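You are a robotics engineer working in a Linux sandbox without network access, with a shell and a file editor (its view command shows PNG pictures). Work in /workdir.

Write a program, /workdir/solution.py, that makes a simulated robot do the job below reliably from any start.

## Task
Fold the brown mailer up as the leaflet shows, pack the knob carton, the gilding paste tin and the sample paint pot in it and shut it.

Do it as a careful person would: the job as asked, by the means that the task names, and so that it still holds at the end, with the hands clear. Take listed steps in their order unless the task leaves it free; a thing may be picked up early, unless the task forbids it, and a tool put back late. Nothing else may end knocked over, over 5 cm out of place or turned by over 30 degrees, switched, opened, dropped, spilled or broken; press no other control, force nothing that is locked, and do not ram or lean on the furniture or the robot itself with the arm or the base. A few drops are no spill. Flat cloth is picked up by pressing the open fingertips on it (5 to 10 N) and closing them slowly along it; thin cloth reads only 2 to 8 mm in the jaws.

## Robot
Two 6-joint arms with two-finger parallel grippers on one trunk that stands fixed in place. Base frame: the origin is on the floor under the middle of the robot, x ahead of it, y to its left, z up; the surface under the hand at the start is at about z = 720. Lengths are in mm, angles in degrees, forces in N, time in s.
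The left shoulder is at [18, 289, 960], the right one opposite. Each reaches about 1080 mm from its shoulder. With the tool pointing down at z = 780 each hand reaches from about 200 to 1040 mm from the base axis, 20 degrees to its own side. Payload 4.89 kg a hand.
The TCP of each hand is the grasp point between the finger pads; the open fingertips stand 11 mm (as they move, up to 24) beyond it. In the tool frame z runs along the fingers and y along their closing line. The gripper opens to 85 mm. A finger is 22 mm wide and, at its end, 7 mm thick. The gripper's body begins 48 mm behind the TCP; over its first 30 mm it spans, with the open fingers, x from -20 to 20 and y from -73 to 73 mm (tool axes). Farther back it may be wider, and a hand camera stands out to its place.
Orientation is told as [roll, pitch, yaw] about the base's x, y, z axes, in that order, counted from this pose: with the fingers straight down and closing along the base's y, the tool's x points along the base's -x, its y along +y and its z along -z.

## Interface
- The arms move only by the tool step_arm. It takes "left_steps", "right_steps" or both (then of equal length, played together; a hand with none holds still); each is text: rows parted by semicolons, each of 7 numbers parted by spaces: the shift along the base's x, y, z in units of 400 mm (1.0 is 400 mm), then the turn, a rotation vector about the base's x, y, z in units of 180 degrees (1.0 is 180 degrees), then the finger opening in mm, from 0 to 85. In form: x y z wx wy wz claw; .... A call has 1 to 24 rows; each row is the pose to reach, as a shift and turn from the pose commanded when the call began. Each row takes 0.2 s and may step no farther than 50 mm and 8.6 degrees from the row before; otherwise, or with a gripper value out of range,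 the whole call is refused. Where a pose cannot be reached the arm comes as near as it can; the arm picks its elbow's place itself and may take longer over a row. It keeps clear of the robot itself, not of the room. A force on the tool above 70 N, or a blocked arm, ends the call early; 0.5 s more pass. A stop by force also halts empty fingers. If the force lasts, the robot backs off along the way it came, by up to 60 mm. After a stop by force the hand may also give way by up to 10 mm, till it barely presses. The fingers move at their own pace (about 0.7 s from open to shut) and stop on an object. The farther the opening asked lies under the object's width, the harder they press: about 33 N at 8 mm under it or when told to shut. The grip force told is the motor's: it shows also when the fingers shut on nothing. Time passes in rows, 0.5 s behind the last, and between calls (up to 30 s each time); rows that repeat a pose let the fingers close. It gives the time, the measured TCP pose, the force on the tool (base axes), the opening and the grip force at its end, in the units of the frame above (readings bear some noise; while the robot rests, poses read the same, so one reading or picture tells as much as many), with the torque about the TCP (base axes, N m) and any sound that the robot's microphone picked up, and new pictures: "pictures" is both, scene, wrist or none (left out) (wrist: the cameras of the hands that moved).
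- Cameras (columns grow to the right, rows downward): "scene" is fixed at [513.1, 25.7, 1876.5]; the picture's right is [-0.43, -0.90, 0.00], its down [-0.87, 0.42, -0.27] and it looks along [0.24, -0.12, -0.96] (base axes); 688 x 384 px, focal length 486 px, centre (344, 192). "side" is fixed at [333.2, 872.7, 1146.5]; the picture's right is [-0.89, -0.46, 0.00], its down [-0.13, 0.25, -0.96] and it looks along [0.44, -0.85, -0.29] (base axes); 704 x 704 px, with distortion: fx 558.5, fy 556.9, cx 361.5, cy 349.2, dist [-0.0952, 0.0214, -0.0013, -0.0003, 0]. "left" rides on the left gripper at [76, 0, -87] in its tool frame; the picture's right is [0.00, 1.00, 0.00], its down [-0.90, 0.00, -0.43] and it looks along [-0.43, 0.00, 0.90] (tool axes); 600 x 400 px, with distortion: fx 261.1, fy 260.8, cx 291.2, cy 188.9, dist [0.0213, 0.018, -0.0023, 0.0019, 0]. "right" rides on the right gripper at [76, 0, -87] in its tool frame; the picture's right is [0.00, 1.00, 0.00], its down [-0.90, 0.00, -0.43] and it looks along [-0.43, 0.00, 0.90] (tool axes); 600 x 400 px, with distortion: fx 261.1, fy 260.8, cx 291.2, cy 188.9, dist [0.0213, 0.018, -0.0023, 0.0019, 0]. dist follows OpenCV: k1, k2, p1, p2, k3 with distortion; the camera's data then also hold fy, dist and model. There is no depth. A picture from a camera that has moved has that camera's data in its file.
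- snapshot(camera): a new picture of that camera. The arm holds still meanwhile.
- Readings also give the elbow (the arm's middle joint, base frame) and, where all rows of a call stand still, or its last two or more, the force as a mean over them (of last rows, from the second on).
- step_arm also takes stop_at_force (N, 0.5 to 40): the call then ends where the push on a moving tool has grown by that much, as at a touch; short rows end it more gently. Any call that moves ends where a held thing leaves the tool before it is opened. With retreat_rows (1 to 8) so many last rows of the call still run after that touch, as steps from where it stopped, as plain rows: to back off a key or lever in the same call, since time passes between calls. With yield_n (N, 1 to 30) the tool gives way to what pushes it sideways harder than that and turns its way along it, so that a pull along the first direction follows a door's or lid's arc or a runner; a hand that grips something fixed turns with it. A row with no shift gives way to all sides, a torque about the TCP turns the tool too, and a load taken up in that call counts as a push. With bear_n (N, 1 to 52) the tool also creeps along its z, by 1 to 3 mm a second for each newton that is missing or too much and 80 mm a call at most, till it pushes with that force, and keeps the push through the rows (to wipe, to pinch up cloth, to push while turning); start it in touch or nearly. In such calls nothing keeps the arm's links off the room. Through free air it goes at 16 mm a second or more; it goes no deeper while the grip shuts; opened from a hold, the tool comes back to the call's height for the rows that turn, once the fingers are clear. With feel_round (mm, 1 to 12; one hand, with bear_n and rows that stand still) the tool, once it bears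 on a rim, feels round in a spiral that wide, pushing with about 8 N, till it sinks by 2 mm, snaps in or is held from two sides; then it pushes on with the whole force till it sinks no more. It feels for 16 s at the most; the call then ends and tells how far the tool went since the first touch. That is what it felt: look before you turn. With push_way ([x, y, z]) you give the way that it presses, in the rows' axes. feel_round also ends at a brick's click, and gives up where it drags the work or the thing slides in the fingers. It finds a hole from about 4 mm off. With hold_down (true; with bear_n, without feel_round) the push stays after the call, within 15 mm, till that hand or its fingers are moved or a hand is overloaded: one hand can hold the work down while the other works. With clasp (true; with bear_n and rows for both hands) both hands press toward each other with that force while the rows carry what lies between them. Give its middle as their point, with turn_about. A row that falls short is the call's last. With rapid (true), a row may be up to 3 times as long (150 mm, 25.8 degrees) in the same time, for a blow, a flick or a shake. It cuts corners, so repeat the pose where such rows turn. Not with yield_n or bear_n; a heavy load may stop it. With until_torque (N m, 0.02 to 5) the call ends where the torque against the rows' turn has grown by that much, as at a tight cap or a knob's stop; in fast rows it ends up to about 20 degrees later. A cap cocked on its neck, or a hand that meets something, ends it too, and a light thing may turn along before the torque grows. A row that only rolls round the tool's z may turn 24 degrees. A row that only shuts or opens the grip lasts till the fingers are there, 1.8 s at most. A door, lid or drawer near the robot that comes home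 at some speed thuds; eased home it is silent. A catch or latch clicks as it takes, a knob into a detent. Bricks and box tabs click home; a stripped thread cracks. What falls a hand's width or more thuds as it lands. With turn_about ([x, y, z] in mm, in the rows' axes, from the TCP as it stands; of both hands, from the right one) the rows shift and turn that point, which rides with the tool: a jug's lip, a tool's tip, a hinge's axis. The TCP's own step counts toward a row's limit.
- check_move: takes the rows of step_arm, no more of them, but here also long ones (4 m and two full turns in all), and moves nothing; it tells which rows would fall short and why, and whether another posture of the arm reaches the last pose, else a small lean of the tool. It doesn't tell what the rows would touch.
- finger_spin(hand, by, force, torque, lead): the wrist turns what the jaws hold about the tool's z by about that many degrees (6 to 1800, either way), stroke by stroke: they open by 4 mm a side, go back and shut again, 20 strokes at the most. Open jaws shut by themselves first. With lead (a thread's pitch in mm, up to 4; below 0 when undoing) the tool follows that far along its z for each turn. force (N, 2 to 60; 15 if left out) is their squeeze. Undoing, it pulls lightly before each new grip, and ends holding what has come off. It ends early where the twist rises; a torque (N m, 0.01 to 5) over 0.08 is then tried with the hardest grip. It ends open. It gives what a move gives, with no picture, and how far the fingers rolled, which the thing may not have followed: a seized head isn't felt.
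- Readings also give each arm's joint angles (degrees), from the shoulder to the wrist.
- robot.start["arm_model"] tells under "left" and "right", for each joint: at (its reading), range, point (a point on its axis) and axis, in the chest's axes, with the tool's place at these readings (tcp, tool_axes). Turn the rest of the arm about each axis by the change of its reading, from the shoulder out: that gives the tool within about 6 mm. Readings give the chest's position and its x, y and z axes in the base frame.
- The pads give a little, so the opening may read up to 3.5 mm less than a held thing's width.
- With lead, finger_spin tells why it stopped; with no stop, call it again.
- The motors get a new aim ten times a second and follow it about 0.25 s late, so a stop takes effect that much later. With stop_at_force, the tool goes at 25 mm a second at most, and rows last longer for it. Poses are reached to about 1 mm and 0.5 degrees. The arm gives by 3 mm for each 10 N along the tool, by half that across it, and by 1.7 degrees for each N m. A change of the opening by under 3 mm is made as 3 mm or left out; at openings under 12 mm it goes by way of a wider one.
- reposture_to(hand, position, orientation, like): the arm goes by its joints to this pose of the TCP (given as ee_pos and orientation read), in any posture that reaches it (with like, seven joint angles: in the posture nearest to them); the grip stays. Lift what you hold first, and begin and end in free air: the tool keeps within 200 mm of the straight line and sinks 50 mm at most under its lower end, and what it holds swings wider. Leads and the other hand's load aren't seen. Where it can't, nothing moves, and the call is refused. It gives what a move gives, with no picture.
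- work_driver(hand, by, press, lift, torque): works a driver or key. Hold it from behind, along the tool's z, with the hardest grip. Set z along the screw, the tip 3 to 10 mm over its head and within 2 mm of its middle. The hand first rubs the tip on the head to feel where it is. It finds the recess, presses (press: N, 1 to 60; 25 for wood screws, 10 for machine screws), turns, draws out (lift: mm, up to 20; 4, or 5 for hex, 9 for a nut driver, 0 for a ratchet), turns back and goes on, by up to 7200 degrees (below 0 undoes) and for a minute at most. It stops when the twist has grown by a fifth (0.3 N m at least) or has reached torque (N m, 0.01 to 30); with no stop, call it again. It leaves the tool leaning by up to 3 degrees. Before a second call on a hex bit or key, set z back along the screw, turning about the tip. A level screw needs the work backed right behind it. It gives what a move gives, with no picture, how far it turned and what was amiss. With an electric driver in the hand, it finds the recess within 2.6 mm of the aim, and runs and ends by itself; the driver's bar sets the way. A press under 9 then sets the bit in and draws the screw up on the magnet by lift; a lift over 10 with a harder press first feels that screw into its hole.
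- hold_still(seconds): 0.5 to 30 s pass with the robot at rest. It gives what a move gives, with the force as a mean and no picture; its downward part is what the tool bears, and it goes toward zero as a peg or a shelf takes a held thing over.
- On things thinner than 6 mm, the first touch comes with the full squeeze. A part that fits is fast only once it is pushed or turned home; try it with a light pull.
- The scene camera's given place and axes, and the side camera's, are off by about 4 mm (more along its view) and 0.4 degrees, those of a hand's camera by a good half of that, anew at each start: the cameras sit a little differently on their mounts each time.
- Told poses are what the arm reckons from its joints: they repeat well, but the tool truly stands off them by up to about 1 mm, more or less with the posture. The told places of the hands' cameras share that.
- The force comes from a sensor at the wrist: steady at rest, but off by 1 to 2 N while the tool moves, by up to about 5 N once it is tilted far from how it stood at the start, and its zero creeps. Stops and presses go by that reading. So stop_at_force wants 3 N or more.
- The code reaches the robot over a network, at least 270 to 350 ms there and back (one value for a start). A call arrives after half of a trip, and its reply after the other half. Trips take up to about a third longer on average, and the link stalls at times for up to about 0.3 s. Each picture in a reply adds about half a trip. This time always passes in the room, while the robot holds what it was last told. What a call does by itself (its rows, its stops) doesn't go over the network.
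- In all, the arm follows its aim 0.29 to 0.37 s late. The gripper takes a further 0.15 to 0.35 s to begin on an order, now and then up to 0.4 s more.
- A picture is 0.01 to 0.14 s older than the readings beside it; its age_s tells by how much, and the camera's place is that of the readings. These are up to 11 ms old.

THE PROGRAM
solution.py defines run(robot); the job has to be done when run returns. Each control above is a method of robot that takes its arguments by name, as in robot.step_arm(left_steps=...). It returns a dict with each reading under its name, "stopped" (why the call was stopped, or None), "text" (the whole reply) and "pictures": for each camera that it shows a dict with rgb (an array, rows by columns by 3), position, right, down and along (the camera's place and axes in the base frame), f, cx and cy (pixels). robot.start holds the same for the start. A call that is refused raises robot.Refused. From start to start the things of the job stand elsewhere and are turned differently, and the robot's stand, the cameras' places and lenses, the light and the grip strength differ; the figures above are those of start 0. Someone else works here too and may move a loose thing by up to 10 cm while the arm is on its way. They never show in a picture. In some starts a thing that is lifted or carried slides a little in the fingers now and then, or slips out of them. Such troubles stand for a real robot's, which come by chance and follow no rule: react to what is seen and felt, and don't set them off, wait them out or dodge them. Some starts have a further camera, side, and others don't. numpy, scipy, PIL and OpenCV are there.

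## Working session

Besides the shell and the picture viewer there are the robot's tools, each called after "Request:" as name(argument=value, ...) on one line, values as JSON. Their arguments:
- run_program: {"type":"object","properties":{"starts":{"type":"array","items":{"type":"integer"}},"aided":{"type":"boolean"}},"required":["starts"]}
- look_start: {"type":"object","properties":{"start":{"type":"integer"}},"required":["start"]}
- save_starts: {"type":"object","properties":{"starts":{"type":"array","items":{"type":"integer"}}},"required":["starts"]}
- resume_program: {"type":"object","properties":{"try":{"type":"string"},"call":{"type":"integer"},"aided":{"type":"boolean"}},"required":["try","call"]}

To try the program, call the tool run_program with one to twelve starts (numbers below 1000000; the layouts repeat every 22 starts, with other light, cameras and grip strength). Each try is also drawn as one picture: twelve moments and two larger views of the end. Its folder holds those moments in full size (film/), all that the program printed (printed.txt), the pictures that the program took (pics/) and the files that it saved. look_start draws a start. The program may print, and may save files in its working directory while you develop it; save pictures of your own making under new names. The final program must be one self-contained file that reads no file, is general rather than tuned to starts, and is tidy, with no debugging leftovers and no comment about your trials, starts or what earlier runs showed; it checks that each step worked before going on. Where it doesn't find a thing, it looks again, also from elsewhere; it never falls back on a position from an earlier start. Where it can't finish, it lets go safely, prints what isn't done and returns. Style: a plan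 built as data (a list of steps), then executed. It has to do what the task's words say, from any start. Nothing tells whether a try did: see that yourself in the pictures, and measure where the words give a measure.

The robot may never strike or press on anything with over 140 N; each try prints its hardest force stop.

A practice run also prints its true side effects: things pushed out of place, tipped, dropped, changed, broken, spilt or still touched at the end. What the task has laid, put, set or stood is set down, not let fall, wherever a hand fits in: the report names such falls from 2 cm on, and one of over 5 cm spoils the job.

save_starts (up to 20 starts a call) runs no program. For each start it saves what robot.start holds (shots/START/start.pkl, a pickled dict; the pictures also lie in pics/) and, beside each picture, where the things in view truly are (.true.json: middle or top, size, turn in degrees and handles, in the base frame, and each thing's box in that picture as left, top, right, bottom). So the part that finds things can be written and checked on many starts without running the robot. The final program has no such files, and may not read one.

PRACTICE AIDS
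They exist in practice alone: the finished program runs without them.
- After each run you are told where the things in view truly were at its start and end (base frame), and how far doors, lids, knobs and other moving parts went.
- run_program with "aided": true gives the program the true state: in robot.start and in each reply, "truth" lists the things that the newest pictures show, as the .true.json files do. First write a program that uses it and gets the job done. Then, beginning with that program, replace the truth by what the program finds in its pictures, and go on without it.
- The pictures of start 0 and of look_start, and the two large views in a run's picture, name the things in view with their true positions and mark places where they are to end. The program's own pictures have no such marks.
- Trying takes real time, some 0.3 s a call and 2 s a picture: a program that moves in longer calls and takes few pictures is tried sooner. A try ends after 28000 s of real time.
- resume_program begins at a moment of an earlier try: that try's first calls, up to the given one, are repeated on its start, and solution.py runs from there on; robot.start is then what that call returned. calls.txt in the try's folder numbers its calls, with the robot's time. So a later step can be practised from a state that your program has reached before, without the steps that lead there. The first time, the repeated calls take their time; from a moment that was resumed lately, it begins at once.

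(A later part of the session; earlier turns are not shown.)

```bash
cd /workdir && ls -la src tmp && cat src/a_model.py src/b_vision.py
```

```text
src:
total 28
drwxr-xr-x 2 agent agent 4096 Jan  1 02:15 .
drwxr-xr-x 8 agent agent 4096 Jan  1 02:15 ..
-rw-r--r-- 1 agent agent 5633 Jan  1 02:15 a_model.py
-rw-r--r-- 1 agent agent 9405 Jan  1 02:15 b_vision.py

tmp:
total 14728
drwxr-xr-x 2 agent agent    4096 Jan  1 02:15 .
drwxr-xr-x 8 agent agent    4096 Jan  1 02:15 ..
-rw-r--r-- 1 agent agent    6024 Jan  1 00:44 base.py
-rw-r--r-- 1 agent agent    1378 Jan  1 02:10 c1.py
-rw-r--r-- 1 agent agent     457 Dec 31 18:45 dry.py
-rw-r--r-- 1 agent agent    1404 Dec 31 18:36 g1.py
-rw-r--r-- 1 agent agent    1056 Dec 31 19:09 g2.py
-rw-r--r-- 1 agent agent     302 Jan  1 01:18 g3.py
-rw-r--r-- 1 agent agent     927 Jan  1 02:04 g4.py
-rw-r--r-- 1 agent agent    1271 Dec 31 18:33 geo.py
-rw-r--r-- 1 agent agent    5212 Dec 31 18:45 kin.py
-rw-r--r-- 1 agent agent 2603467 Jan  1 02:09 m.png
-rw-r--r-- 1 agent agent     653 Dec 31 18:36 mont.py
-rw-r--r-- 1 agent agent 3404050 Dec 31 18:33 o.png
-rw-r--r-- 1 agent agent    1034 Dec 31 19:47 opt.py
-rw-r--r-- 1 agent agent     895 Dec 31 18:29 ov.py
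-rw-r--r-- 1 agent agent 2396338 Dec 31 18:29 ov0.png
-rw-r--r-- 1 agent agent 2448148 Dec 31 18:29 ov1.png
-rw-r--r-- 1 agent agent 2443693 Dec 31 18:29 ov2.png
-rw-r--r-- 1 agent agent     724 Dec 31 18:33 ov2.py
-rw-r--r-- 1 agent agent 1626410 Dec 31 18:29 ov3.png
-rw-r--r-- 1 agent agent     358 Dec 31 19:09 ov3.py
-rw-r--r-- 1 agent agent     837 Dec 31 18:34 p1.py
-rw-r--r-- 1 agent agent     710 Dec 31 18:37 p2.py
-rw-r--r-- 1 agent agent     934 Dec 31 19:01 p3.py
-rw-r--r-- 1 agent agent     958 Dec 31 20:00 p4.py
-rw-r--r-- 1 agent agent    1741 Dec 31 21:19 p5.py
-rw-r--r-- 1 agent agent    1759 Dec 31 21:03 p6.py
-rw-r--r-- 1 agent agent     323 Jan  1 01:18 p7.py
-rw-r--r-- 1 agent agent    2173 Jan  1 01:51 p8.py
-rw-r--r-- 1 agent agent    2173 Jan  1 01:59 p8a.py
-rw-r--r-- 1 agent agent    1829 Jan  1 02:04 p9.py
-rw-r--r-- 1 agent agent    3732 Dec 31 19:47 panel.py
-rw-r--r-- 1 agent agent   13276 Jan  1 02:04 prim.py
-rw-r--r-- 1 agent agent     752 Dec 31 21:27 t1.py
-rw-r--r-- 1 agent agent     636 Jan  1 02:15 v1.py
"""Fold the brown mailer as its leaflet shows, pack the three goods in it and shut it.

Lengths are in mm, angles in degrees, forces in N. Most places are told in the mailer's own
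frame: u runs across it (to the robot's right once it lies square), v towards the lid, z up
from the table. A side is -1 (left) or +1 (right).
"""
from collections import namedtuple

import cv2
import numpy as np
from scipy.ndimage import map_coordinates, uniform_filter1d
from scipy.spatial.transform import Rotation

TABLE = 720.0
UP = np.array([0.0, 0.0, 1.0])
HAND = {-1: "left", 1: "right"}


class Setback(Exception):
    """A step did not go as it should."""


def require(condition, complaint):
    if not condition:
        raise Setback(complaint)


# ---------------------------------------------------------------- geometry

def sind(angle):
    return np.sin(np.radians(angle))


def cosd(angle):
    return np.cos(np.radians(angle))


def unit(vector):
    return np.asarray(vector, float) / np.linalg.norm(vector)


def heading(azimuth):
    return np.array([cosd(azimuth), sind(azimuth), 0.0])


def wrap(angle, period=360):
    return (angle + period / 2) % period - period / 2


def turn(axis, angle):
    return cv2.Rodrigues(unit(axis) * np.radians(angle))[0]


# ---------------------------------------------------------------- the mailer

CARD = 3.0
Panel = namedtuple("Panel", "parent hinge azimuth outline")


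def mirrored(outline):
    return [(-u, v) for u, v in reversed(outline)]


def symmetric(outline):
    return outline + mirrored(outline)


def cut_blank():
    """The panels of the flat blank: each with a point on its crease and the way it points."""
    panels = {
        "base": Panel(None, (0, 0), 0, symmetric([(93.3, -56.5), (93.3, 56.5)])),
        "front wall": Panel("base", (0, -56.5), -90, symmetric([(90, -114), (90, -56.5)])),
        "back wall": Panel("base", (0, 56.5), 90, symmetric([(90, 56.5), (90, 114.7)])),
        "lid": Panel("back wall", (0, 114.7), 90, symmetric([(81.7, 114.7), (81.7, 224.4)])),
        "tuck": Panel("lid", (0, 224.4), 90,
                      symmetric([(76.5, 224.4), (76.5, 260), (72, 270.6), (61.5, 275)])),
    }
    ear = [(90, 59.5), (139, 59.5), (141, 61.5), (141, 97.5), (117, 110.5), (90, 112)]
    right_half = [
        ("front ear", "front wall", 90, [(u, -v) for u, v in reversed(ear)]),
        ("back ear", "back wall", 90, ear),
        ("outer wall", "base", 93.3, [(93.3, -58), (151.3, -58), (151.3, 58), (93.3, 58)]),
        ("wall top", "outer wall", 151.3, [(151.3, -54), (158, -54), (158, 54), (151.3, 54)]),
        ("inner wall", "wall top", 158, [(158, -54), (213.5, -51), (213.5, 51), (158, 54)]),
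        ("wing", "lid", 81.7, [(81.7, 116), (100, 123), (115, 138), (127, 158), (130, 170),
                               (130, 199), (88, 214), (81.7, 220)]),
    ]
    for side, hand in HAND.items():
        for name, parent, crease, outline in right_half:
            panels[f"{hand} {name}"] = Panel(
                parent if parent in panels else f"{hand} {parent}", (side * crease, 0),
                90 - 90 * side, outline if side > 0 else mirrored(outline))
    return panels


def rim_points(outline, spacing=5.0):
    """Points along an anticlockwise outline, each with the outward direction there."""
    points, normals = [], []
    for start, end in zip(outline, outline[1:] + outline[:1]):
        edge = np.subtract(end, start)
        count = max(1, round(np.linalg.norm(edge) / spacing))
        points += [start + edge * (k + 0.5) / count for k in range(count)]
        normals += [unit([edge[1], -edge[0]])] * count
    return np.array(points), np.array(normals)


PANELS = cut_blank()
RIMS = {name: rim_points(panel.outline) for name, panel in PANELS.items()}


class Mailer:
    """Where the mailer lies, and how far each crease is folded."""

    def __init__(self, x, y, yaw, folds=None):
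        self.origin = np.array([x, y, TABLE])
        self.yaw = yaw
        self.axes = turn(UP, yaw)
        self.folds = dict.fromkeys(list(PANELS)[1:], 0.0) | (folds or {})

    def changed(self, shift=(0, 0), spin=0, folds=None):
        return Mailer(*(self.origin[:2] + shift), self.yaw + spin, self.folds | (folds or {}))

    def point(self, u, v, z=0):
        return self.origin + self.axes @ (u, v, z)

    def local(self, point):
        return (point - self.origin) @ self.axes

    def placements(self):
        """For each panel, the rotation and shift that take its flat middle plane to the room."""
        placed = {"base": (self.axes, self.origin + UP * CARD / 2)}
        for name, angle in self.folds.items():
            panel = PANELS[name]
            axes, shift = placed[panel.parent]
            fold = turn(heading(panel.azimuth - 90), angle)
            hinge = np.array([*panel.hinge, 0])
            placed[name] = (axes @ fold, shift + axes @ (hinge - fold @ hinge))
        return placed

    def faces(self):
        """The corners of each panel, on both of its faces."""
        return [np.vstack([np.array(PANELS[name].outline) @ axes[:, :2].T + shift + axes[:, 2] * z
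                           for z in (-CARD / 2, CARD / 2)])
                for name, (axes, shift) in self.placements().items()]

    def rims(self):
        """Rim points of all panels, with the outward direction and the panel's normal."""
        parts = [(RIMS[name][0] @ axes[:, :2].T + shift, RIMS[name][1] @ axes[:, :2].T,
                  np.tile(axes[:, 2], (len(RIMS[name][0]), 1)))
                 for name, (axes, shift) in self.placements().items()]
        return [np.vstack(part) for part in zip(*parts)]


# ---------------------------------------------------------------- seeing the mailer

CARD_WARMTH = 0.33  # log(red / blue) of the card, over that of the grey table
BENCH = ((400, 900), (-650, 420))  # the part of the table that is searched, in x and y
FINGERS = np.array([(165, 210), (430, 210), (600, 320), (600, 400), (0, 400), (0, 320)])


class View:
    """One picture, freed of distortion, with its colours judged against the table's."""

    def __init__(self, picture, on_hand):
        self.lens = np.array([[picture["f"], 0, picture["cx"]],
                              [0, picture.get("fy", picture["f"]), picture["cy"]], [0, 0, 1]])
        self.told_position = np.array(picture["position"], float)
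        self.told_axes = np.array([picture[key] for key in ("right", "down", "along")], float)
        self.remount(np.zeros(6))
        distortion = np.array(picture.get("dist", [0] * 5), float)
        rgb = np.asarray(picture["rgb"], np.float32)
        self.rgb = cv2.undistort(rgb, self.lens, distortion)
        clear = cv2.undistort(np.ones(rgb.shape[:2], np.float32), self.lens, distortion)
        if on_hand:
            cv2.fillPoly(clear, [FINGERS], 0)
        self.clear = clear > 0.99
        self.colour = np.log(cv2.GaussianBlur(self.rgb, (0, 0), 0.8) + 4)
        self.colour -= self.table_colour()
        warmth = self.colour[..., 0] - self.colour[..., 2]
        greyish = (warmth > -0.2) & (self.colour.mean(axis=2) > np.log(0.38))
        card = np.clip((warmth - 0.55 * CARD_WARMTH) / 0.1, -1, 1)
        self.card = (card * self.clear * ((card > 0) | greyish)).astype(np.float32)

    def remount(self, error):
        """Correct the camera's told place by a shift and a turn in its own axes."""
        self.position = self.told_position + error[:3] @ self.told_axes
        self.axes = cv2.Rodrigues(np.radians(error[3:]))[0] @ self.told_axes

    def project(self, points):
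        seen = (points - self.position) @ self.axes.T @ self.lens.T
        return seen[..., :2] / np.maximum(seen[..., 2:], 1.0)

    @staticmethod
    def sample(image, pixels):
        """The image between its pixels; zero outside it."""
        where = [pixels[..., 1], pixels[..., 0]]
        if image.ndim == 2:
            return map_coordinates(image, where, order=1, output=np.float32)
        return np.stack([map_coordinates(image[..., k], where, order=1) for k in range(3)], -1)

    def table_colour(self):
        """The log colour of the table: the least warm of the large, lit areas on the bench."""
        pixels = self.project(grid(*BENCH, 6, TABLE)).reshape(-1, 2)
        colours = self.sample(self.colour, pixels[self.sample(self.clear, pixels) > 0.99])
        require(len(colours) > 100, "the table is not in view")
        light = colours.mean(axis=1)
        colours = colours[light > np.percentile(light, 80) - 0.45]
        warmth = colours[:, 0] - colours[:, 2]
        levels = np.arange(-0.4, 1.2, 0.01)
        votes = (np.abs(warmth - levels[:, None]) < 0.03).sum(axis=1)
        level = levels[np.argmax(votes > 0.45 * votes.max())]
        return np.median(colours[np.abs(warmth - level - 0.03) < 0.06], axis=0)

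    def silhouette(self, mailer):
        mask = np.zeros(self.card.shape, np.uint8)
        for corners in mailer.faces():
            pixels = np.clip(self.project(corners), -5000, 5000)
            cv2.fillConvexPoly(mask, cv2.convexHull(np.int32(pixels * 16)), 1, shift=4)
        return mask

    def agreement(self, mailer):
        """Card-coloured pixels that the mailer would cover, less table-coloured ones."""
        return cv2.mean(self.card * self.silhouette(mailer))[0] * self.card.size

    def outline(self, mailer):
        """The rim points in the picture, moved out by the card's thickness, and their normals."""
        points, outward, normal = mailer.rims()
        pixels = self.project(points)
        across = (self.project(points + np.cross(normal, outward)) - pixels)[:, ::-1] * (1, -1)
        across /= np.linalg.norm(across, axis=1, keepdims=True) + 1e-9
        across *= np.sign(((self.project(points + outward) - pixels) * across).sum(1))[:, None]
        thickness = np.abs(((self.project(points + normal * CARD / 2) - pixels) * across).sum(1))
        return pixels + across * thickness[:, None], across

    def edges(self, mailer, span):
        """Search across the mailer's expected silhouette for the step from card to table.

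        Gives the rim points that found one, where, their normals, and how many were tried.
        """
        pixels, across = self.outline(mailer)
        mask = self.silhouette(mailer)
        tried = np.ones(len(pixels), bool)
        for distance in (2.5, 6):
            tried &= self.sample(mask, pixels + across * distance) < 0.3
        for distance in (-4, 4):
            tried &= np.abs(self.sample(self.card, pixels + across * distance)) > 0.05
        index = np.flatnonzero(tried)
        pixels, across = pixels[index, None], across[index, None]
        offsets = np.arange(-span - 3, span + 3.1, 0.5)
        profile = self.sample(self.card, pixels + across * offsets[:, None])
        profile = uniform_filter1d(profile, 5, axis=1)
        step = np.minimum(profile[:, :-12], 1) - profile[:, 12:]
        sharp = profile[:, 4:-8] - profile[:, 8:-4]
        best = np.argmax(step + 0.5 * sharp - 0.3 * np.abs(offsets[6:-6]) / span, axis=1)
        pixels = pixels + across * offsets[6:-6][best][:, None, None]
        colours = self.sample(self.rgb, pixels + across * np.arange(-4, 4.1, 0.5)[:, None])
        inside, outside = colours[:, :2].mean(1), colours[:, -2:].mean(1)
        share = np.einsum("nkc,nc->nk", colours - outside[:, None], inside - outside)
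        share = np.clip(share / (((inside - outside) ** 2).sum(1)[:, None] + 1), 0, 1)
        found = pixels[:, 0] + across[:, 0] * (share[:, 2:-2].sum(1) * 0.5 - 3.25)[:, None]
        good = step[np.arange(len(best)), best] > 1.3
        return index[good], found[good], across[good, 0], len(index)


def grid(xs, ys, pitch, z):
    x, y = np.meshgrid(np.arange(*xs, pitch), np.arange(*ys, pitch), indexing="ij")
    return np.dstack([x, y, np.full(x.shape, z)])


def search_blank(views, pitch=4):
    """The place and turn in which the flat blank best covers what is card-coloured."""
    places = grid((150, 1250), (-800, 700), pitch, TABLE + CARD)
    seen = np.array([view.sample(view.card, view.project(places)) for view in views])
    evidence = (seen.sum(0) / np.maximum((seen != 0).sum(0), 1)).astype(np.float32)
    half, best = 300 // pitch, (-np.inf, None)
    for yaw in range(0, 360, 4):
        shape = np.zeros((2 * half + 1,) * 2, np.float32)
        for corners in Mailer(0, 0, yaw).faces():
            outline = np.int32((corners[:, 1::-1] / pitch + half) * 16)
            cv2.fillConvexPoly(shape, cv2.convexHull(outline), 1, shift=4)
        template = 2 * shape - cv2.dilate(shape, np.ones((13, 13), np.uint8))
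        scores = cv2.matchTemplate(evidence, template, cv2.TM_CCORR)
        row, column = np.unravel_index(scores.argmax(), scores.shape)
        if scores.max() > best[0]:
            best = (scores.max(), Mailer(*places[row + half, column + half, :2], wrap(yaw)))
    return best[1]


def search_folds(view, mailer, ranges):
    """Try each doubtful crease over its range and keep the angle that explains the picture."""
    for _ in range(2):
        for name, (low, high) in ranges.items():
            trials = [mailer] + [mailer.changed(folds={name: angle})
                                 for angle in np.arange(low, high + 1, 5.0)]
            mailer = max(trials, key=lambda trial: view.agreement(trial) + 30 * (trial is mailer))
    return mailer


def fit_mailer(views, mailer, loose=(), mount=None, spans=(14, 8, 4, 2, 2)):
    """Fit the mailer's place and its loose creases to the edges in the views.

    With a mount error given, that is fitted as well. Gives the mailer, the mount error and the
    share of the expected silhouette that was found where the fit puts it.
    """
    def trial(x):
        for view in views if mount is not None else ():
            view.remount(x[-6:])
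        return mailer.changed(x[:2], x[2], {name: mailer.folds[name] + change
                                            for name, change in zip(loose, x[3:])})

    def misses(x):
        moved = trial(x)
        return np.concatenate([((view.outline(moved)[0][index] - found) * across).sum(1)
                               for view, (index, found, across, _) in zip(views, edges)])

    spread = [30, 30, 10] + [4] * len(loose) + ([] if mount is None else [1] * 3 + [0.1] * 3)
    stiffness = 1 / np.array(spread, float) ** 2
    x = np.r_[np.zeros(3 + len(loose)), [] if mount is None else mount]
    for span in spans:
        edges = [view.edges(trial(x), span) for view in views]
        miss = misses(x)
        slopes = np.column_stack([(misses(x + 0.05 * e) - miss) / 0.05 for e in np.eye(len(x))])
        change = np.zeros(len(x))
        for _ in range(6):
            weighted = slopes.T / (1 + ((miss + slopes @ change) / (0.3 * span)) ** 2)
            change = -np.linalg.solve(weighted @ slopes + np.diag(stiffness),
                                      weighted @ miss + stiffness * x)
        x = x + change
    share = (np.abs(misses(x)) < 1.6).sum() / max(sum(edge[3] for edge in edges), 40)
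    return trial(x), x[-6:], share
```

```bash
cd /workdir && cat tmp/base.py tmp/prim.py
```

```text
import numpy as np, cv2, pickle, time
T0=time.time()
from scipy.spatial.transform import Rotation as Rot
R0=np.diag([-1.,1,-1])
def rpy(r,p,y): return Rot.from_euler('xyz',[r,p,y],degrees=True).as_matrix()@R0
def rot(axis,deg):
    a=np.array(axis,float); return Rot.from_rotvec(a/np.linalg.norm(a)*np.radians(deg)).as_matrix()
def lean_yaw(h,R):
    z=R[:,2]; c=np.cross([0,0,-1],z); n=np.linalg.norm(c)
    rv=c/max(n,1e-9)*np.arctan2(n,-z[2])
    Y=Rot.from_rotvec(-rv).as_matrix()@R@R0
    yaw=np.degrees(np.arctan2(Y[1,0],Y[0,0])); mid=-35 if h=='left' else 35
    return np.r_[np.degrees(rv[:2]),(yaw-mid+180)%360-180+mid]
def from_lean_yaw(a): return Rot.from_rotvec([a[0],a[1],0],degrees=True).as_matrix()@rot((0,0,1),a[2])@R0
def log(*a):
    with open('log.txt','a') as f: print(*a,file=f)
class Bot:
    def __init__(s,robot):
        s.r=robot; s.last=robot.start
        s.cmd={h:s.meas(h) for h in('left','right')}
        s.grip={h:min(85,s.last[h+'_gripper_width']) for h in('left','right')}
    def meas(s,h): return np.array(s.last[h+'_ee_pos'],float), rpy(*s.last[h+'_orientation'])
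    def F(s,h): return np.array(s.last[h+'_contact_force'],float)
    def interp(s,h,wps,v,w):
        p,R=s.cmd[h]; g=s.grip[h]; out=[]
        for wp in wps:
            p1=p if wp[0] is None else np.array(wp[0],float); R1=R if len(wp)<2 or wp[1] is None else wp[1]
            g=g if len(wp)<3 or wp[2] is None else wp[2]
            a0,a1=lean_yaw(h,R),lean_yaw(h,R1)
            ang=np.hypot(np.linalg.norm((a1-a0)[:2]),abs((a1-a0)[2])+0.3*np.linalg.norm((a1-a0)[:2])*(abs((a1-a0)[2])>5))
            n=max(1,int(np.ceil(max(np.linalg.norm(p1-p)/v,np.degrees(0)+ang/w)-1e-6)))
            for i in range(1,n+1): out.append((p+(p1-p)*i/n,from_lean_yaw(a0+(a1-a0)*i/n),g))
            p,R=p1,R1
        return out
    def go(s,left=None,right=None,v=40,w=8,pictures=None,free=False,**kw):
        rows={h:s.interp(h,x,v,w) for h,x in(('left',left),('right',right)) if x}
        n=max(map(len,rows.values()))
        for h in rows: rows[h]+=[rows[h][-1]]*(n-len(rows[h]))
        for k in range(0,n,24):
            a=dict(kw)
            for h in rows:
                p0,Q=s.cmd[h]
                a[h+'_steps']='; '.join(' '.join('%.5f'%x for x in[*((p-p0)/400),*(Rot.from_matrix(R@Q.T).as_rotvec()/np.pi),g]) for p,R,g in rows[h][k:k+24])
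            if pictures and k+24>=n: a['pictures']=pictures
            s.last=s.r.step_arm(**a)
            for h in rows:
                p,R,g=rows[h][k:k+24][-1]; s.cmd[h]=(p,R); s.grip[h]=g
            s.say(rows)
            extra=[l for l in s.last['text'].split('\n') if not any(l.startswith(k) for k in('time','left_','right_','chest','left j','right j','stops so','stopped in'))]; extra=[l[:150] for l in extra]
            if any(extra): print('   >>',extra)
            far=any(np.linalg.norm(s.meas(h)[0]-s.cmd[h][0])>30 for h in rows)
            if s.last['stopped'] or far or 'bear_n' in kw or 'yield_n' in kw:
                for h in rows: s.cmd[h]=s.meas(h)
                if s.last['stopped'] or far: break
        if free:
            for h in rows:
                if np.linalg.norm(s.meas(h)[0]-s.cmd[h][0])>0.9: s.cmd[h]=s.meas(h)
        return s.last
    def say(s,hs):
        L=s.last
        for h in hs: log('t%.1f/%.0f'%(L['time'],time.time()-T0),h[0],L[h+'_ee_pos'],L[h+'_orientation'],'err',np.round(s.meas(h)[0]-s.cmd[h][0],1),'F',L[h+'_contact_force'],'w',L[h+'_gripper_width'],L[h+'_grasp_force'],(L['stopped'] or '')[:60],L.get('sound',''))
    def snap(s,*cams):
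        for c in cams: r=s.r.snapshot(camera=c)
        return r

    def truth(s,cams=('scene',),show=True):
        T={}
        for c in cams:
            r=s.r.snapshot(camera=c)
            T.update({t['name'].replace('brown mailer ',''):t for t in r['truth']})
        m=T.get('brown mailer')
        if show: print('TRUTH',m and (m['centre'],m['yaw'],m['tilt']),{''.join(w[0] for w in n.split()):t['now'] for n,t in sorted(T.items()) if 'now' in t})
        return T
    def hold(s,t=0.5):
        s.last=s.r.hold_still(seconds=t); s.say(['left','right'])

def unit(a): a=np.array(a,float); return a/np.linalg.norm(a)
def axes(z,x):
    z=unit(z); x=unit(np.array(x,float)-z*np.dot(x,z)); return np.column_stack([x,np.cross(z,x),z])
PIV={'back wall':(0,56.5),'front wall':(0,-56.5),'left outer wall':(-93.3,0),'right outer wall':(93.3,0),'brown mailer':(0,0)}
FLAT={'left front ear':(-90,-86.3),'right front ear':(90,-86.3),'left back ear':(-90,86.3),'right back ear':(90,86.3),'left inner wall':(-158,0),'right inner wall':(158,0),'left wall top':(-151.3,0),'right wall top':(151.3,0),'lid':(0,114.7),'tuck flap':(0,224.4),'left lid wing':(-81.7,168),'right lid wing':(81.7,168)}
class Frame:
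    def __init__(s,c,yaw): s.c=np.array([c[0],c[1],720.]); s.yaw=yaw; s.R=rot((0,0,1),yaw)
    def p(s,*a): return s.c+s.R@np.array(a,float).ravel()
    def inv(s,p): return (np.array(p)-s.c)@s.R
    def tip(s,p,z,x,g=None,off=(0,0,23.5)):
        R=s.R@axes(z,x); return (s.p(p)-R@np.array(off,float),R,g)
def frame_of(T,flat=False):
    M=dict(PIV,**FLAT) if flat else PIV
    A=np.array([M[n] for n in M if n in T]); B=np.array([T[n].get('pivot',T[n]['centre'])[:2] for n in M if n in T])
    a=A-A.mean(0); q=B-B.mean(0)
    yaw=np.arctan2((a[:,0]*q[:,1]-a[:,1]*q[:,0]).sum(),(a*q).sum())
    if len(A)<3: yaw=np.radians(T['brown mailer']['yaw'])
    R=rot((0,0,1),np.degrees(yaw))[:2,:2]; c=B.mean(0)-R@A.mean(0)
    print('frame',np.round(c,1),round(np.degrees(yaw),2))
    return Frame(c,np.degrees(yaw))
def sind(a): return np.sin(np.radians(a))
def cosd(a): return np.cos(np.radians(a))
def angs(b):
    T={t['name'].replace('brown mailer ',''):t for t in b.last.get('truth',[])}; m=T.get('brown mailer')
    print('   ANG',m and (m['centre'],m['yaw'],m['tilt']),{''.join(w[0] for w in n.split()):t['now'] for n,t in sorted(T.items()) if 'now' in t})

def now(b,n):
    for t in b.last.get('truth',[]):
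        if t['name']=='brown mailer '+n: return t.get('now')
UP=np.array([0,0,1.])
def lean(du,dv):
    """tool z for a hand whose body leans du degrees toward +u and dv toward +v"""
    return unit([-np.tan(np.radians(du)),-np.tan(np.radians(dv)),-1])
def tilted(az,t,xaz):
    """tool axes (blank frame): camera toward azimuth xaz when upright, body tilted t deg toward azimuth az"""
    return rot((-sind(az),cosd(az),0),t)@axes((0,0,-1),(cosd(xaz),sind(xaz),0))
def at(B,p,R,off=(0,0,23.5),g=None):
    R=B.R@R; return (B.p(p)-R@np.array(off,float),R,g)
def get(b,cams=('scene',)):
    T=b.truth(cams); return T
def tf(b):
    return {t['name'].replace('brown mailer ',''):t for t in b.last.get('truth',[])}
def hold(b,B,h,u,v,R,n=30,z=3,other=None,high=70,bias=(0,0)):
    o={} if other is None else {'left' if h=='right' else 'right':other}
    b.go(**{h:[at(B,np.array([u,v,z])-R[:,2]*high,R,g=0),at(B,(u,v,z+7+11*np.hypot(*R[:2,2])),R,g=0)]},**o)
    b.go(**{h:[at(B,(u,v,z-4),R)]},v=3,stop_at_force=4)
    w=unit(np.array([-0.26,0.08 if h=='left' else -0.12,-1])+B.R@[*bias,0])
    b.push=dict(getattr(b,'push',{}),**{h:w})
    b.go(**{h:[(None,)]*3},bear_n=n,hold_down=True,push_way=[float(x) for x in w])

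def lift_path(B,p0,e0,L,az,xaz,angs,pre=((0,85,110),(5,5,10)),tilt=((25,50),(0,45)),k0=1.3):
    """p0: point on the hinge; e0: flat radial direction; az: azimuth of the edge's normal"""
    e0=np.array([*e0,0.]); p0=np.array([*p0,1.5]); m=np.array([cosd(az),sind(az),0]); out=[]
    sx=-11 if cosd(xaz-az)>0 else 11
    for a in angs:
        Q=rot(np.cross(e0,UP),a); tau=a+np.interp(a,*tilt)
        pr=np.interp(a,*pre); k=np.interp(a,[0,85,110],[k0,k0,1.5])
        out.append(at(B,p0+Q@(L*e0-pr*m-k*UP),Q@tilted(az,tau,xaz),off=(sx,0,23.5)))
    return out
def wrap(a,period=360): return (a+period/2)%period-period/2
COUPLES=[(((185,-52.5),90),((-185,52.5),-90)),(((76.5,243),180),((-141,-80),0)),(((70,-114),90),((-109,206.5),-70))]
MID=np.array([0,45.])
def turn_blank(b,B,gyaw=-90):
    need=wrap(gyaw-B.yaw); opts=[]; sg=np.sign(need)
    for pair in COUPLES:
        pair=[(np.array([sg*q[0],q[1]]),a if sg>0 else 180-a) for q,a in pair]
        d=B.p(*pair[1][0],0)-B.p(*pair[0][0],0); dev=wrap(np.degrees(np.arctan2(d[1],d[0]))-90,180)
        turn=np.clip(dev+need,-55,55)-dev
        if abs(dev)<=55: opts.append((abs(need-turn)+0.01*max(abs(dev),abs(dev+turn)),turn,sorted(pair,key=lambda q:-B.p(*q[0],0)[1])))
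    _,turn,pair=min(opts,key=lambda o:o[0])
    def both(F,gap,z):
        out={}
        for h,(q,a) in zip(('left','right'),pair):
            xaz=a+180*round((180-B.yaw-turn/2-a)/180)
            out[h]=[at(F,(*(q-(11+gap)*np.array([cosd(a),sind(a)])),z),tilted(0,0,xaz),g=0)]
        return out
    def chain(*L): return {h:sum((x[h] for x in L),[]) for h in('left','right')}
    b.go(**chain(both(B,12,70),both(B,12,8)),free=True)
    b.go(**both(B,12,0.3),v=4)
    Fs=[Frame((0,0),B.yaw+turn*s) for s in np.linspace(0,1,int(abs(turn)/4)+2)]
    Fs=[Frame(B.p(*MID,0)-F.R@[*MID,0],F.yaw) for F in Fs]
    b.go(**chain(*[both(F,1,0.3) for F in Fs],both(Fs[-1],1,0.3)),v=14)
    print(b.last['left_ee_pos'][2],b.last['right_ee_pos'][2],b.F('left'),b.F('right'))
    b.go(**chain(both(Fs[-1],5,3),both(Fs[-1],10,80)),free=True)
    return Fs[-1]
def drag(b,B,goal):
    D=rpy(0,0,0); m=B.p(0,25,0); d=np.r_[np.array(goal)-B.p(*MID,0)[:2],0]
    p=m-d/6*min(1,150/np.linalg.norm(d))
    b.go(right=[(p+[0,0,100],D,0),(p+[0,0,32],)],free=True)
    b.go(right=[(p+[0,0,20],)],v=3,stop_at_force=3)
    p=b.cmd['right'][0]-[0,0,6]
    b.go(right=[(p,),(p+d/0.75,),(None,)],v=20)
    b.go(right=[(p+d/0.75+[0,0,60],)],free=True)
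def let_go(b,h,R,d=40):
    p=b.cmd[h][0]-b.push[h]*20; b.go(**{h:[(p,),(p-b.cmd[h][1][:,2]*d,)]},v=20); b.cmd[h]=b.meas(h)
def lift(b,B,h,p0,e0,L,az,xaz,angs,name,k0=1.3,**k):
    m=np.array([cosd(az),sind(az),0]); E=np.array([*p0,0])+L*np.array([*e0,0]); R=tilted(az,0,xaz); off=(-11 if cosd(xaz-az)>0 else 11,0,23.5)
    b.go(**{h:[at(B,E+7*m+70*UP,R,off,0),at(B,E+7*m+7*UP,R,off,0)]},free=True)
    Fz=b.F(h)
    b.go(**{h:[at(B,E+7*m-4*UP,R,off)]},v=3,stop_at_force=3)
    z=B.inv(b.cmd[h][0])[2]-23.5
    b.go(**{h:[at(B,E-6*m+(z+0.3)*UP,R,off)]},v=2,stop_at_force=3.5)
    e=(B.inv(b.cmd[h][0]+b.cmd[h][1]@off)-E)@m; print('table %.1f edge %.1f'%(z,e))
    G=Frame(B.c[:2],B.yaw); G.c=B.p(e*m+z*UP)
    F0=b.F(h)*0+Fz
    for A in angs:
        b.go(**{h:lift_path(G,p0,e0,L,az,xaz,A,k0=k0,**k)},v=6,w=6)
        print('  a',A[-1],np.round((b.F(h)-F0)@B.R,1),end=''); angs_(b)
    return G
def angs_(b,lim=0.6):
    T=tf(b); m=T.get('brown mailer')
    print('   ',m and (m['centre'][:2],m['yaw'],m['tilt']),' '.join('%s=%.0f'%(''.join(w[0] for w in n.split()),t['now']) for n,t in sorted(T.items()) if abs(t.get('now',0))>lim))
def edge_pose(B,p0,az,L,a,t,xaz,dr=0,dn=0):
    """leading edge of the fingertips at radius L+dr, dn above the mid-plane of a panel at angle a; tool leaning out by t"""
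    e=np.array([cosd(az),sind(az),0]); Q=rot(np.cross(e,UP),a)
    return at(B,np.array([*p0,1.5])+Q@((L+dr)*e+dn*UP),tilted(az,t,xaz),off=(-11 if cosd(xaz-az)>0 else 11,0,23.5))
def pry(b,B,h,p0,az,L,xaz,angs,P=10):
    """friction lift of a flat edge"""
    e=np.array([cosd(az),sind(az),0]); t=2
    pose=lambda G,a,dr,dn: edge_pose(G,p0,az,L,a,t,xaz,dr,dn)[:2]+(0,)
    for attempt in range(4):
        b.go(**{h:[pose(B,0,8,70),pose(B,0,8,6)]},free=True)
        F0=b.F(h)
        b.go(**{h:[pose(B,0,8,-5)]},v=3,stop_at_force=3)
        dz=b.cmd[h][0][2]-pose(B,0,8,0)[0][2]+0.1
        G=Frame(B.c[:2],B.yaw); G.c=B.p((dz+1.0)*UP)
        pre=P/3.5
        for k in range(4):
            b.go(**{h:[pose(G,0,-pre,-1),(None,),(None,)]},v=4)
            f=(b.F(h)-F0)@B.R
            print('table %.1f'%dz,'pre %.1f'%pre,np.round(f,1))
            if abs(P-f@e)<3.5: break
            pre+=np.clip((P-f@e)/3,-3,4)
        G.c=G.c-B.R@e*(pre-P/3); pre=P/3
        b.go(**{h:[pose(G,a,-pre,-1) for a in angs]},v=4,w=6)
        f=(b.F(h)-F0)@B.R; a=angs[-1]; rad=f@e*cosd(a)+f[2]*sind(a)
        print('  a',a,'rad %.1f tan %.1f'%(rad,f@e*sind(a)-f[2]*cosd(a)),end=''); angs_(b)
        b.go(**{h:[pose(G,a,15,0)]},v=10,free=True)
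        if rad>4: return G
    raise RuntimeError('pry')
def swing(B,p0,az,L,xaz,angs,lean=((30,70),(0,45)),d=10):
    out=[]
    for a in angs:
        t=np.interp(a,*lean); r=min(a+t,90)
        p,R,g=edge_pose(B,p0,az,L,a,t,xaz,-d*sind(r),-1.5-d*cosd(r))
        low=min((p+R@[x,0,23.5])[2] for x in(-11,11))
        out.append((p+[0,0,max(0,B.c[2]+3-low)],R,g))
    return out

def tilt_pose(B,a,dz=0,g=None):
    R=tilted(90,0.6*a,0)
    return at(B,np.array([40,56.5-113*cosd(a),1.5+113*sind(a)+dz])-38*R[:,2],R,(0,0,0),g)
def back_path(B,s,angs,u=108,r=128):
    out=[]; R=tilted(0 if s>0 else 180,45,-90)
    for a in angs:
        d=1.5+11*sind(a)+max(37*cosd(a),-5*cosd(a))
        out.append(at(B,(s*u,56.5+r*cosd(a)+d*sind(a),max(12,1.5+r*sind(a)-d*cosd(a))),R,g=0))
    return out

def ear_path(B,s,f,pts):
    """s: side (+1 right), f: +1 back, -1 front"""
    return [at(B,(s*u,f*v,z),tilted(np.degrees(np.arctan2(lv,s*lu)),np.hypot(lu,lv),-90),g=0) for u,v,z,lu,lv in pts]
FRONT_EAR=[(140,110,90,15,-10),(128,95,14,15,-10),(130,60,14,25,-10),(122,35,16,32,0),(100,20,15,25,8),(75,22,14,12,10),(60,32,14,0,10),(56,39,14,0,8),(72,20,14,0,0),(65,5,90,0,0)]
BACK_EAR=[(185,100,80,45,0),(128,95,16,45,0),(130,60,16,42,-8),(122,35,16,35,-15),(100,20,14,15,-22),(75,22,14,5,-22),(60,32,14,0,-20),(56,39,14,0,-15),(72,20,14,0,-15),(65,-5,90,0,-12)]

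def reach(g): return np.interp(g,[0,15,30,45,60,70,85],[23.5,23.8,23.1,21.4,18.6,16.1,11])
def straddle(B,s,rows,lv=15):
    """rows: (u and height of the inner fingertip's pad edge, opening, outward lean)"""
    out=[]
    for u,z,g,t in rows:
        R=rot((1,0,0),lv)@tilted(0,s*t,-90)
        out.append(at(B,(s*u,0,z),R,(0,s*g/2*(-1 if R[0,1]>0 else 1),reach(g)),g))
    return out
def ear_hold_pose(B,s,w,pre,lean,up=0):
    r=61.5-pre; a=w-50; v=56.5-r*sind(a); z=1.5+r*cosd(a)+up
    g=min(85,2*(56.5-61.5*sind(a)-7)); R=tilted(-90,lean,0 if s>0 else 180)
    dv=-np.tan(np.radians(lean))*0; sh=v*sind(lean)/max(np.tan(np.radians(a)),0.3)
    return at(B,(s*95,sh,z),R,(0,0,reach(g)),g)
HAND={1:'right',-1:'left'}
def sweep_ears(b,B,s):
    h=HAND[s]
    for f,pts in((1,BACK_EAR),(-1,FRONT_EAR)):
        P=ear_path(B,s,f,pts)
        b.go(**{h:P[:2]},free=True); b.go(**{h:P[2:8]},v=14); print(b.F(h),end=''); angs_(b); b.go(**{h:P[8:]},v=25,free=True)
        if f>0: b.go(**{h:[at(B,(s*128,-60,100),tilted(0,0,-90))]})
    angs_(b)
def raise_flap(b,B,s):
    h=HAND[s]; az=0 if s>0 else 180
    pry(b,B,h,(s*154.6,0),az,58.9,az,range(5,51,5),P=14)
    p0=(s*93.3,0); k=dict(lean=((10,50),(0,40)),d=20)
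    b.go(**{h:[edge_pose(B,p0,az,120,0,0,az,8,3)]+swing(B,p0,az,118,az,[3,8,15,25],**k)+swing(B,p0,az,112,az,[40,55,70,85,98,98],**k)},v=14); print(b.F(h),end=''); angs_(b)
    b.go(**{h:swing(B,p0,az,112,az,[80,65,50],**k)+[at(B,(s*230,0,130),tilted(az,20,az))]},v=25,free=True); angs_(b)

def ear_hold(b,B,s,n=20,pre=7):
    h=HAND[s]; p=ear_hold_pose(B,s,55,pre,0)
    b.go(**{h:[(p[0]+[0,0,70],p[1],85),(p[0]+[0,0,14],)]},free=True); F0=b.F(h)
    b.go(**{h:[ear_hold_pose(B,s,w,pre,np.interp(w,[72,88],[0,10])) for w in (55,55,58,62,66,70,74,78,82,86,90,92,92) for _ in range(2)]},v=4); print('ears',np.round((b.F(h)-F0)@B.R,1),b.last[h+'_gripper_width'],end=''); angs_(b)
    b.push=dict(getattr(b,'push',{}),**{h:-UP})
    if n: b.go(**{h:[(None,)]*3},bear_n=n,hold_down=True); print('bear',np.round((b.F(h)-F0)@B.R,1),end=''); angs_(b)
NAME={1:'right',-1:'left'}
def trace(b,B,s,rows,F0,lv=15):
    h=HAND[s]; n=NAME[s]
    for p in straddle(B,s,rows,lv):
        b.go(**{h:[p,p]},v=8); print(np.round(B.inv(b.meas(h)[0])[::2]),np.round((b.F(h)-F0)@B.R),b.last[h+'_gripper_width'],b.last.get('sound') or '',*['%.0f'%(now(b,k) or 0) for k in(n+' outer wall',n+' wall top',n+' inner wall','front wall','back wall')])
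def swing_flap(b,B,s):
    h=HAND[s]; az=0 if s>0 else 180
    p0=(s*93.3,0); k=dict(lean=((0,50),(18,40)),d=20)
    b.go(**{h:[edge_pose(B,p0,az,120,0,18,az,14,60),edge_pose(B,p0,az,120,0,18,az,14,8)]},free=True)
    b.go(**{h:swing(B,p0,az,120,az,[3,12,18,25],**k)+swing(B,p0,az,112,az,[40,55,70,85,98,98],**k)},v=14); angs_(b)
    b.go(**{h:swing(B,p0,az,112,az,[80,65,50],**k)+[at(B,(s*230,0,130),tilted(az,20,az))]},v=25,free=True)
def tipp(B,u,v,z,t,lv,g=0): return at(B,(u,v,z),rot((1,0,0),lv)@tilted(0,t,-90),g=g)
def shear(B,s,t,lv=15):
    R=rot((1,0,0),lv)@tilted(0,-s*t,-90); g=9+36*sind(t)
    return at(B,(s*94.8,-36*sind(lv),22+36*cosd(lv)-t/8),R,(0,s*(1 if R[0,1]>0 else -1)*g/2,23.5-36),0)
def pinch_hold(b,B,s,n=25):
    h=HAND[s]
    b.go(**{h:[tipp(B,s*90,0,90,0,15,36),tipp(B,s*90,0,24,0,15,36)]},free=True)
    b.go(**{h:[(None,None,0)]}); print('pinch',b.last[h+'_gripper_width'],b.F(h))
    b.go(**{h:[(None,)]*3},bear_n=n,hold_down=True,push_way=[0,0,-1]); print('bear',b.F(h),b.last[h+'_ee_pos'])
GOODS={'gilding paste tin':(43,21,12,24,22),'knob carton':(34,28,-34,-4,14),'sample paint pot':(40,33,42,-15,10)}
def grip_pose(p,xaz,lv,g):
    R=tilted(xaz,lv,xaz); return (np.array(p)-R[:,2]*reach(g),R,g)
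def pack(b,B,name,c,yaw=None):
    w,H,u,v,lv=GOODS[name]; home=B.yaw-90
    xaz=home if yaw is None else home+wrap(yaw+90-home,180)
    top=np.array([c[0],c[1],729+H-12.]); g=w+20
    b.go(right=[grip_pose(top+110*UP,xaz,lv,g)],free=True); b.snap('right')
    b.go(right=[grip_pose(top+25*UP,xaz,lv,g),(grip_pose(top,xaz,lv,w)[0],None,g)],v=20)
    b.go(right=[(None,None,w-5)]); print(name,b.last['right_gripper_width'],b.last['right_grasp_force'],b.F('right'))
    P=lambda z:grip_pose(B.p(u,v,3+H-12+z),home,lv,w)[:2]
    gate=grip_pose(B.p(210,-25,3+H-12+80),home,lv,w)[:2]
    b.go(right=[grip_pose(top+70*UP,xaz,lv,w)[:2],gate,P(76),P(76),P(8)],v=30); print(b.last['right_gripper_width'],b.F('right'),b.last['stopped'])
    if b.last['stopped']: raise RuntimeError('slip')
    b.go(right=[P(-4)],v=3,stop_at_force=3); print(b.cmd['right'][0]-P(0)[0])
    b.go(right=[(None,None,w+7)]); b.go(right=[(b.cmd['right'][0]+80*UP,),gate],free=True)
def lidp(u,r,d,phi=0): return np.array([u,57.5-r*sind(phi)-d*cosd(phi),59.7+r*cosd(phi)-d*sind(phi)])
def wing_pose(B,s,uo,d,g,phi=0,r=56,t=55,ask=None):
    az=0 if s>0 else 180; R=rot((1,0,0),phi)@tilted(az,t,az)
    return at(B,lidp(s*(81.7+uo),r,d-g/2,phi),R,(0,0,reach(g)),g if ask is None else ask)
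WING=[(36,-30,45),(34,-5,45),(29,10,45),(19,21,45),(8,27,45),(-2,29,45),(-14,28,45),(-24,21,40),(-31,12,30),(-33,8,14)]
def top_pose(B,s,up,g,u=-25,t=15):
    az=0 if s>0 else 180; R=tilted(az,t,az)
    return at(B,lidp(s*u,112+up,-2),R,(0,0,23.5),g)
def corner(B,phi,a,d,g,rho=0,u=-5):
    return at(B,lidp(u,109.7+a,d,phi),rot((1,0,0),phi-rho)@tilted(0,0,0),(0,g/2,reach(g)),g)
def on_lid(B,phi,r,g,lam,u=-5):
    return at(B,lidp(u,r,-1.5,phi),rot((1,0,0),lam)@tilted(0,0,0),(0,-g/2,reach(g)),g)
TUCK=[(36,-28,40),(34,-5,40),(29,10,40),(19,21,40),(8,27,40),(-2,29,40),(-11,28,40)]
def tuck_tip(B,a,d,u=-5,lam=0): return at(B,lidp(u,109.7+a,d),rot((1,0,0),lam)@tilted(0,0,0),g=0)
def backstop(B,gap,z=25,u=-5):
    R=tilted(125,45,125+0); low=R@np.array([[x,y,0] for x in(-11,11) for y in(-7,7)]).T
    return at(B,(u,58+gap-low[1].min(),z),R,g=0)
```

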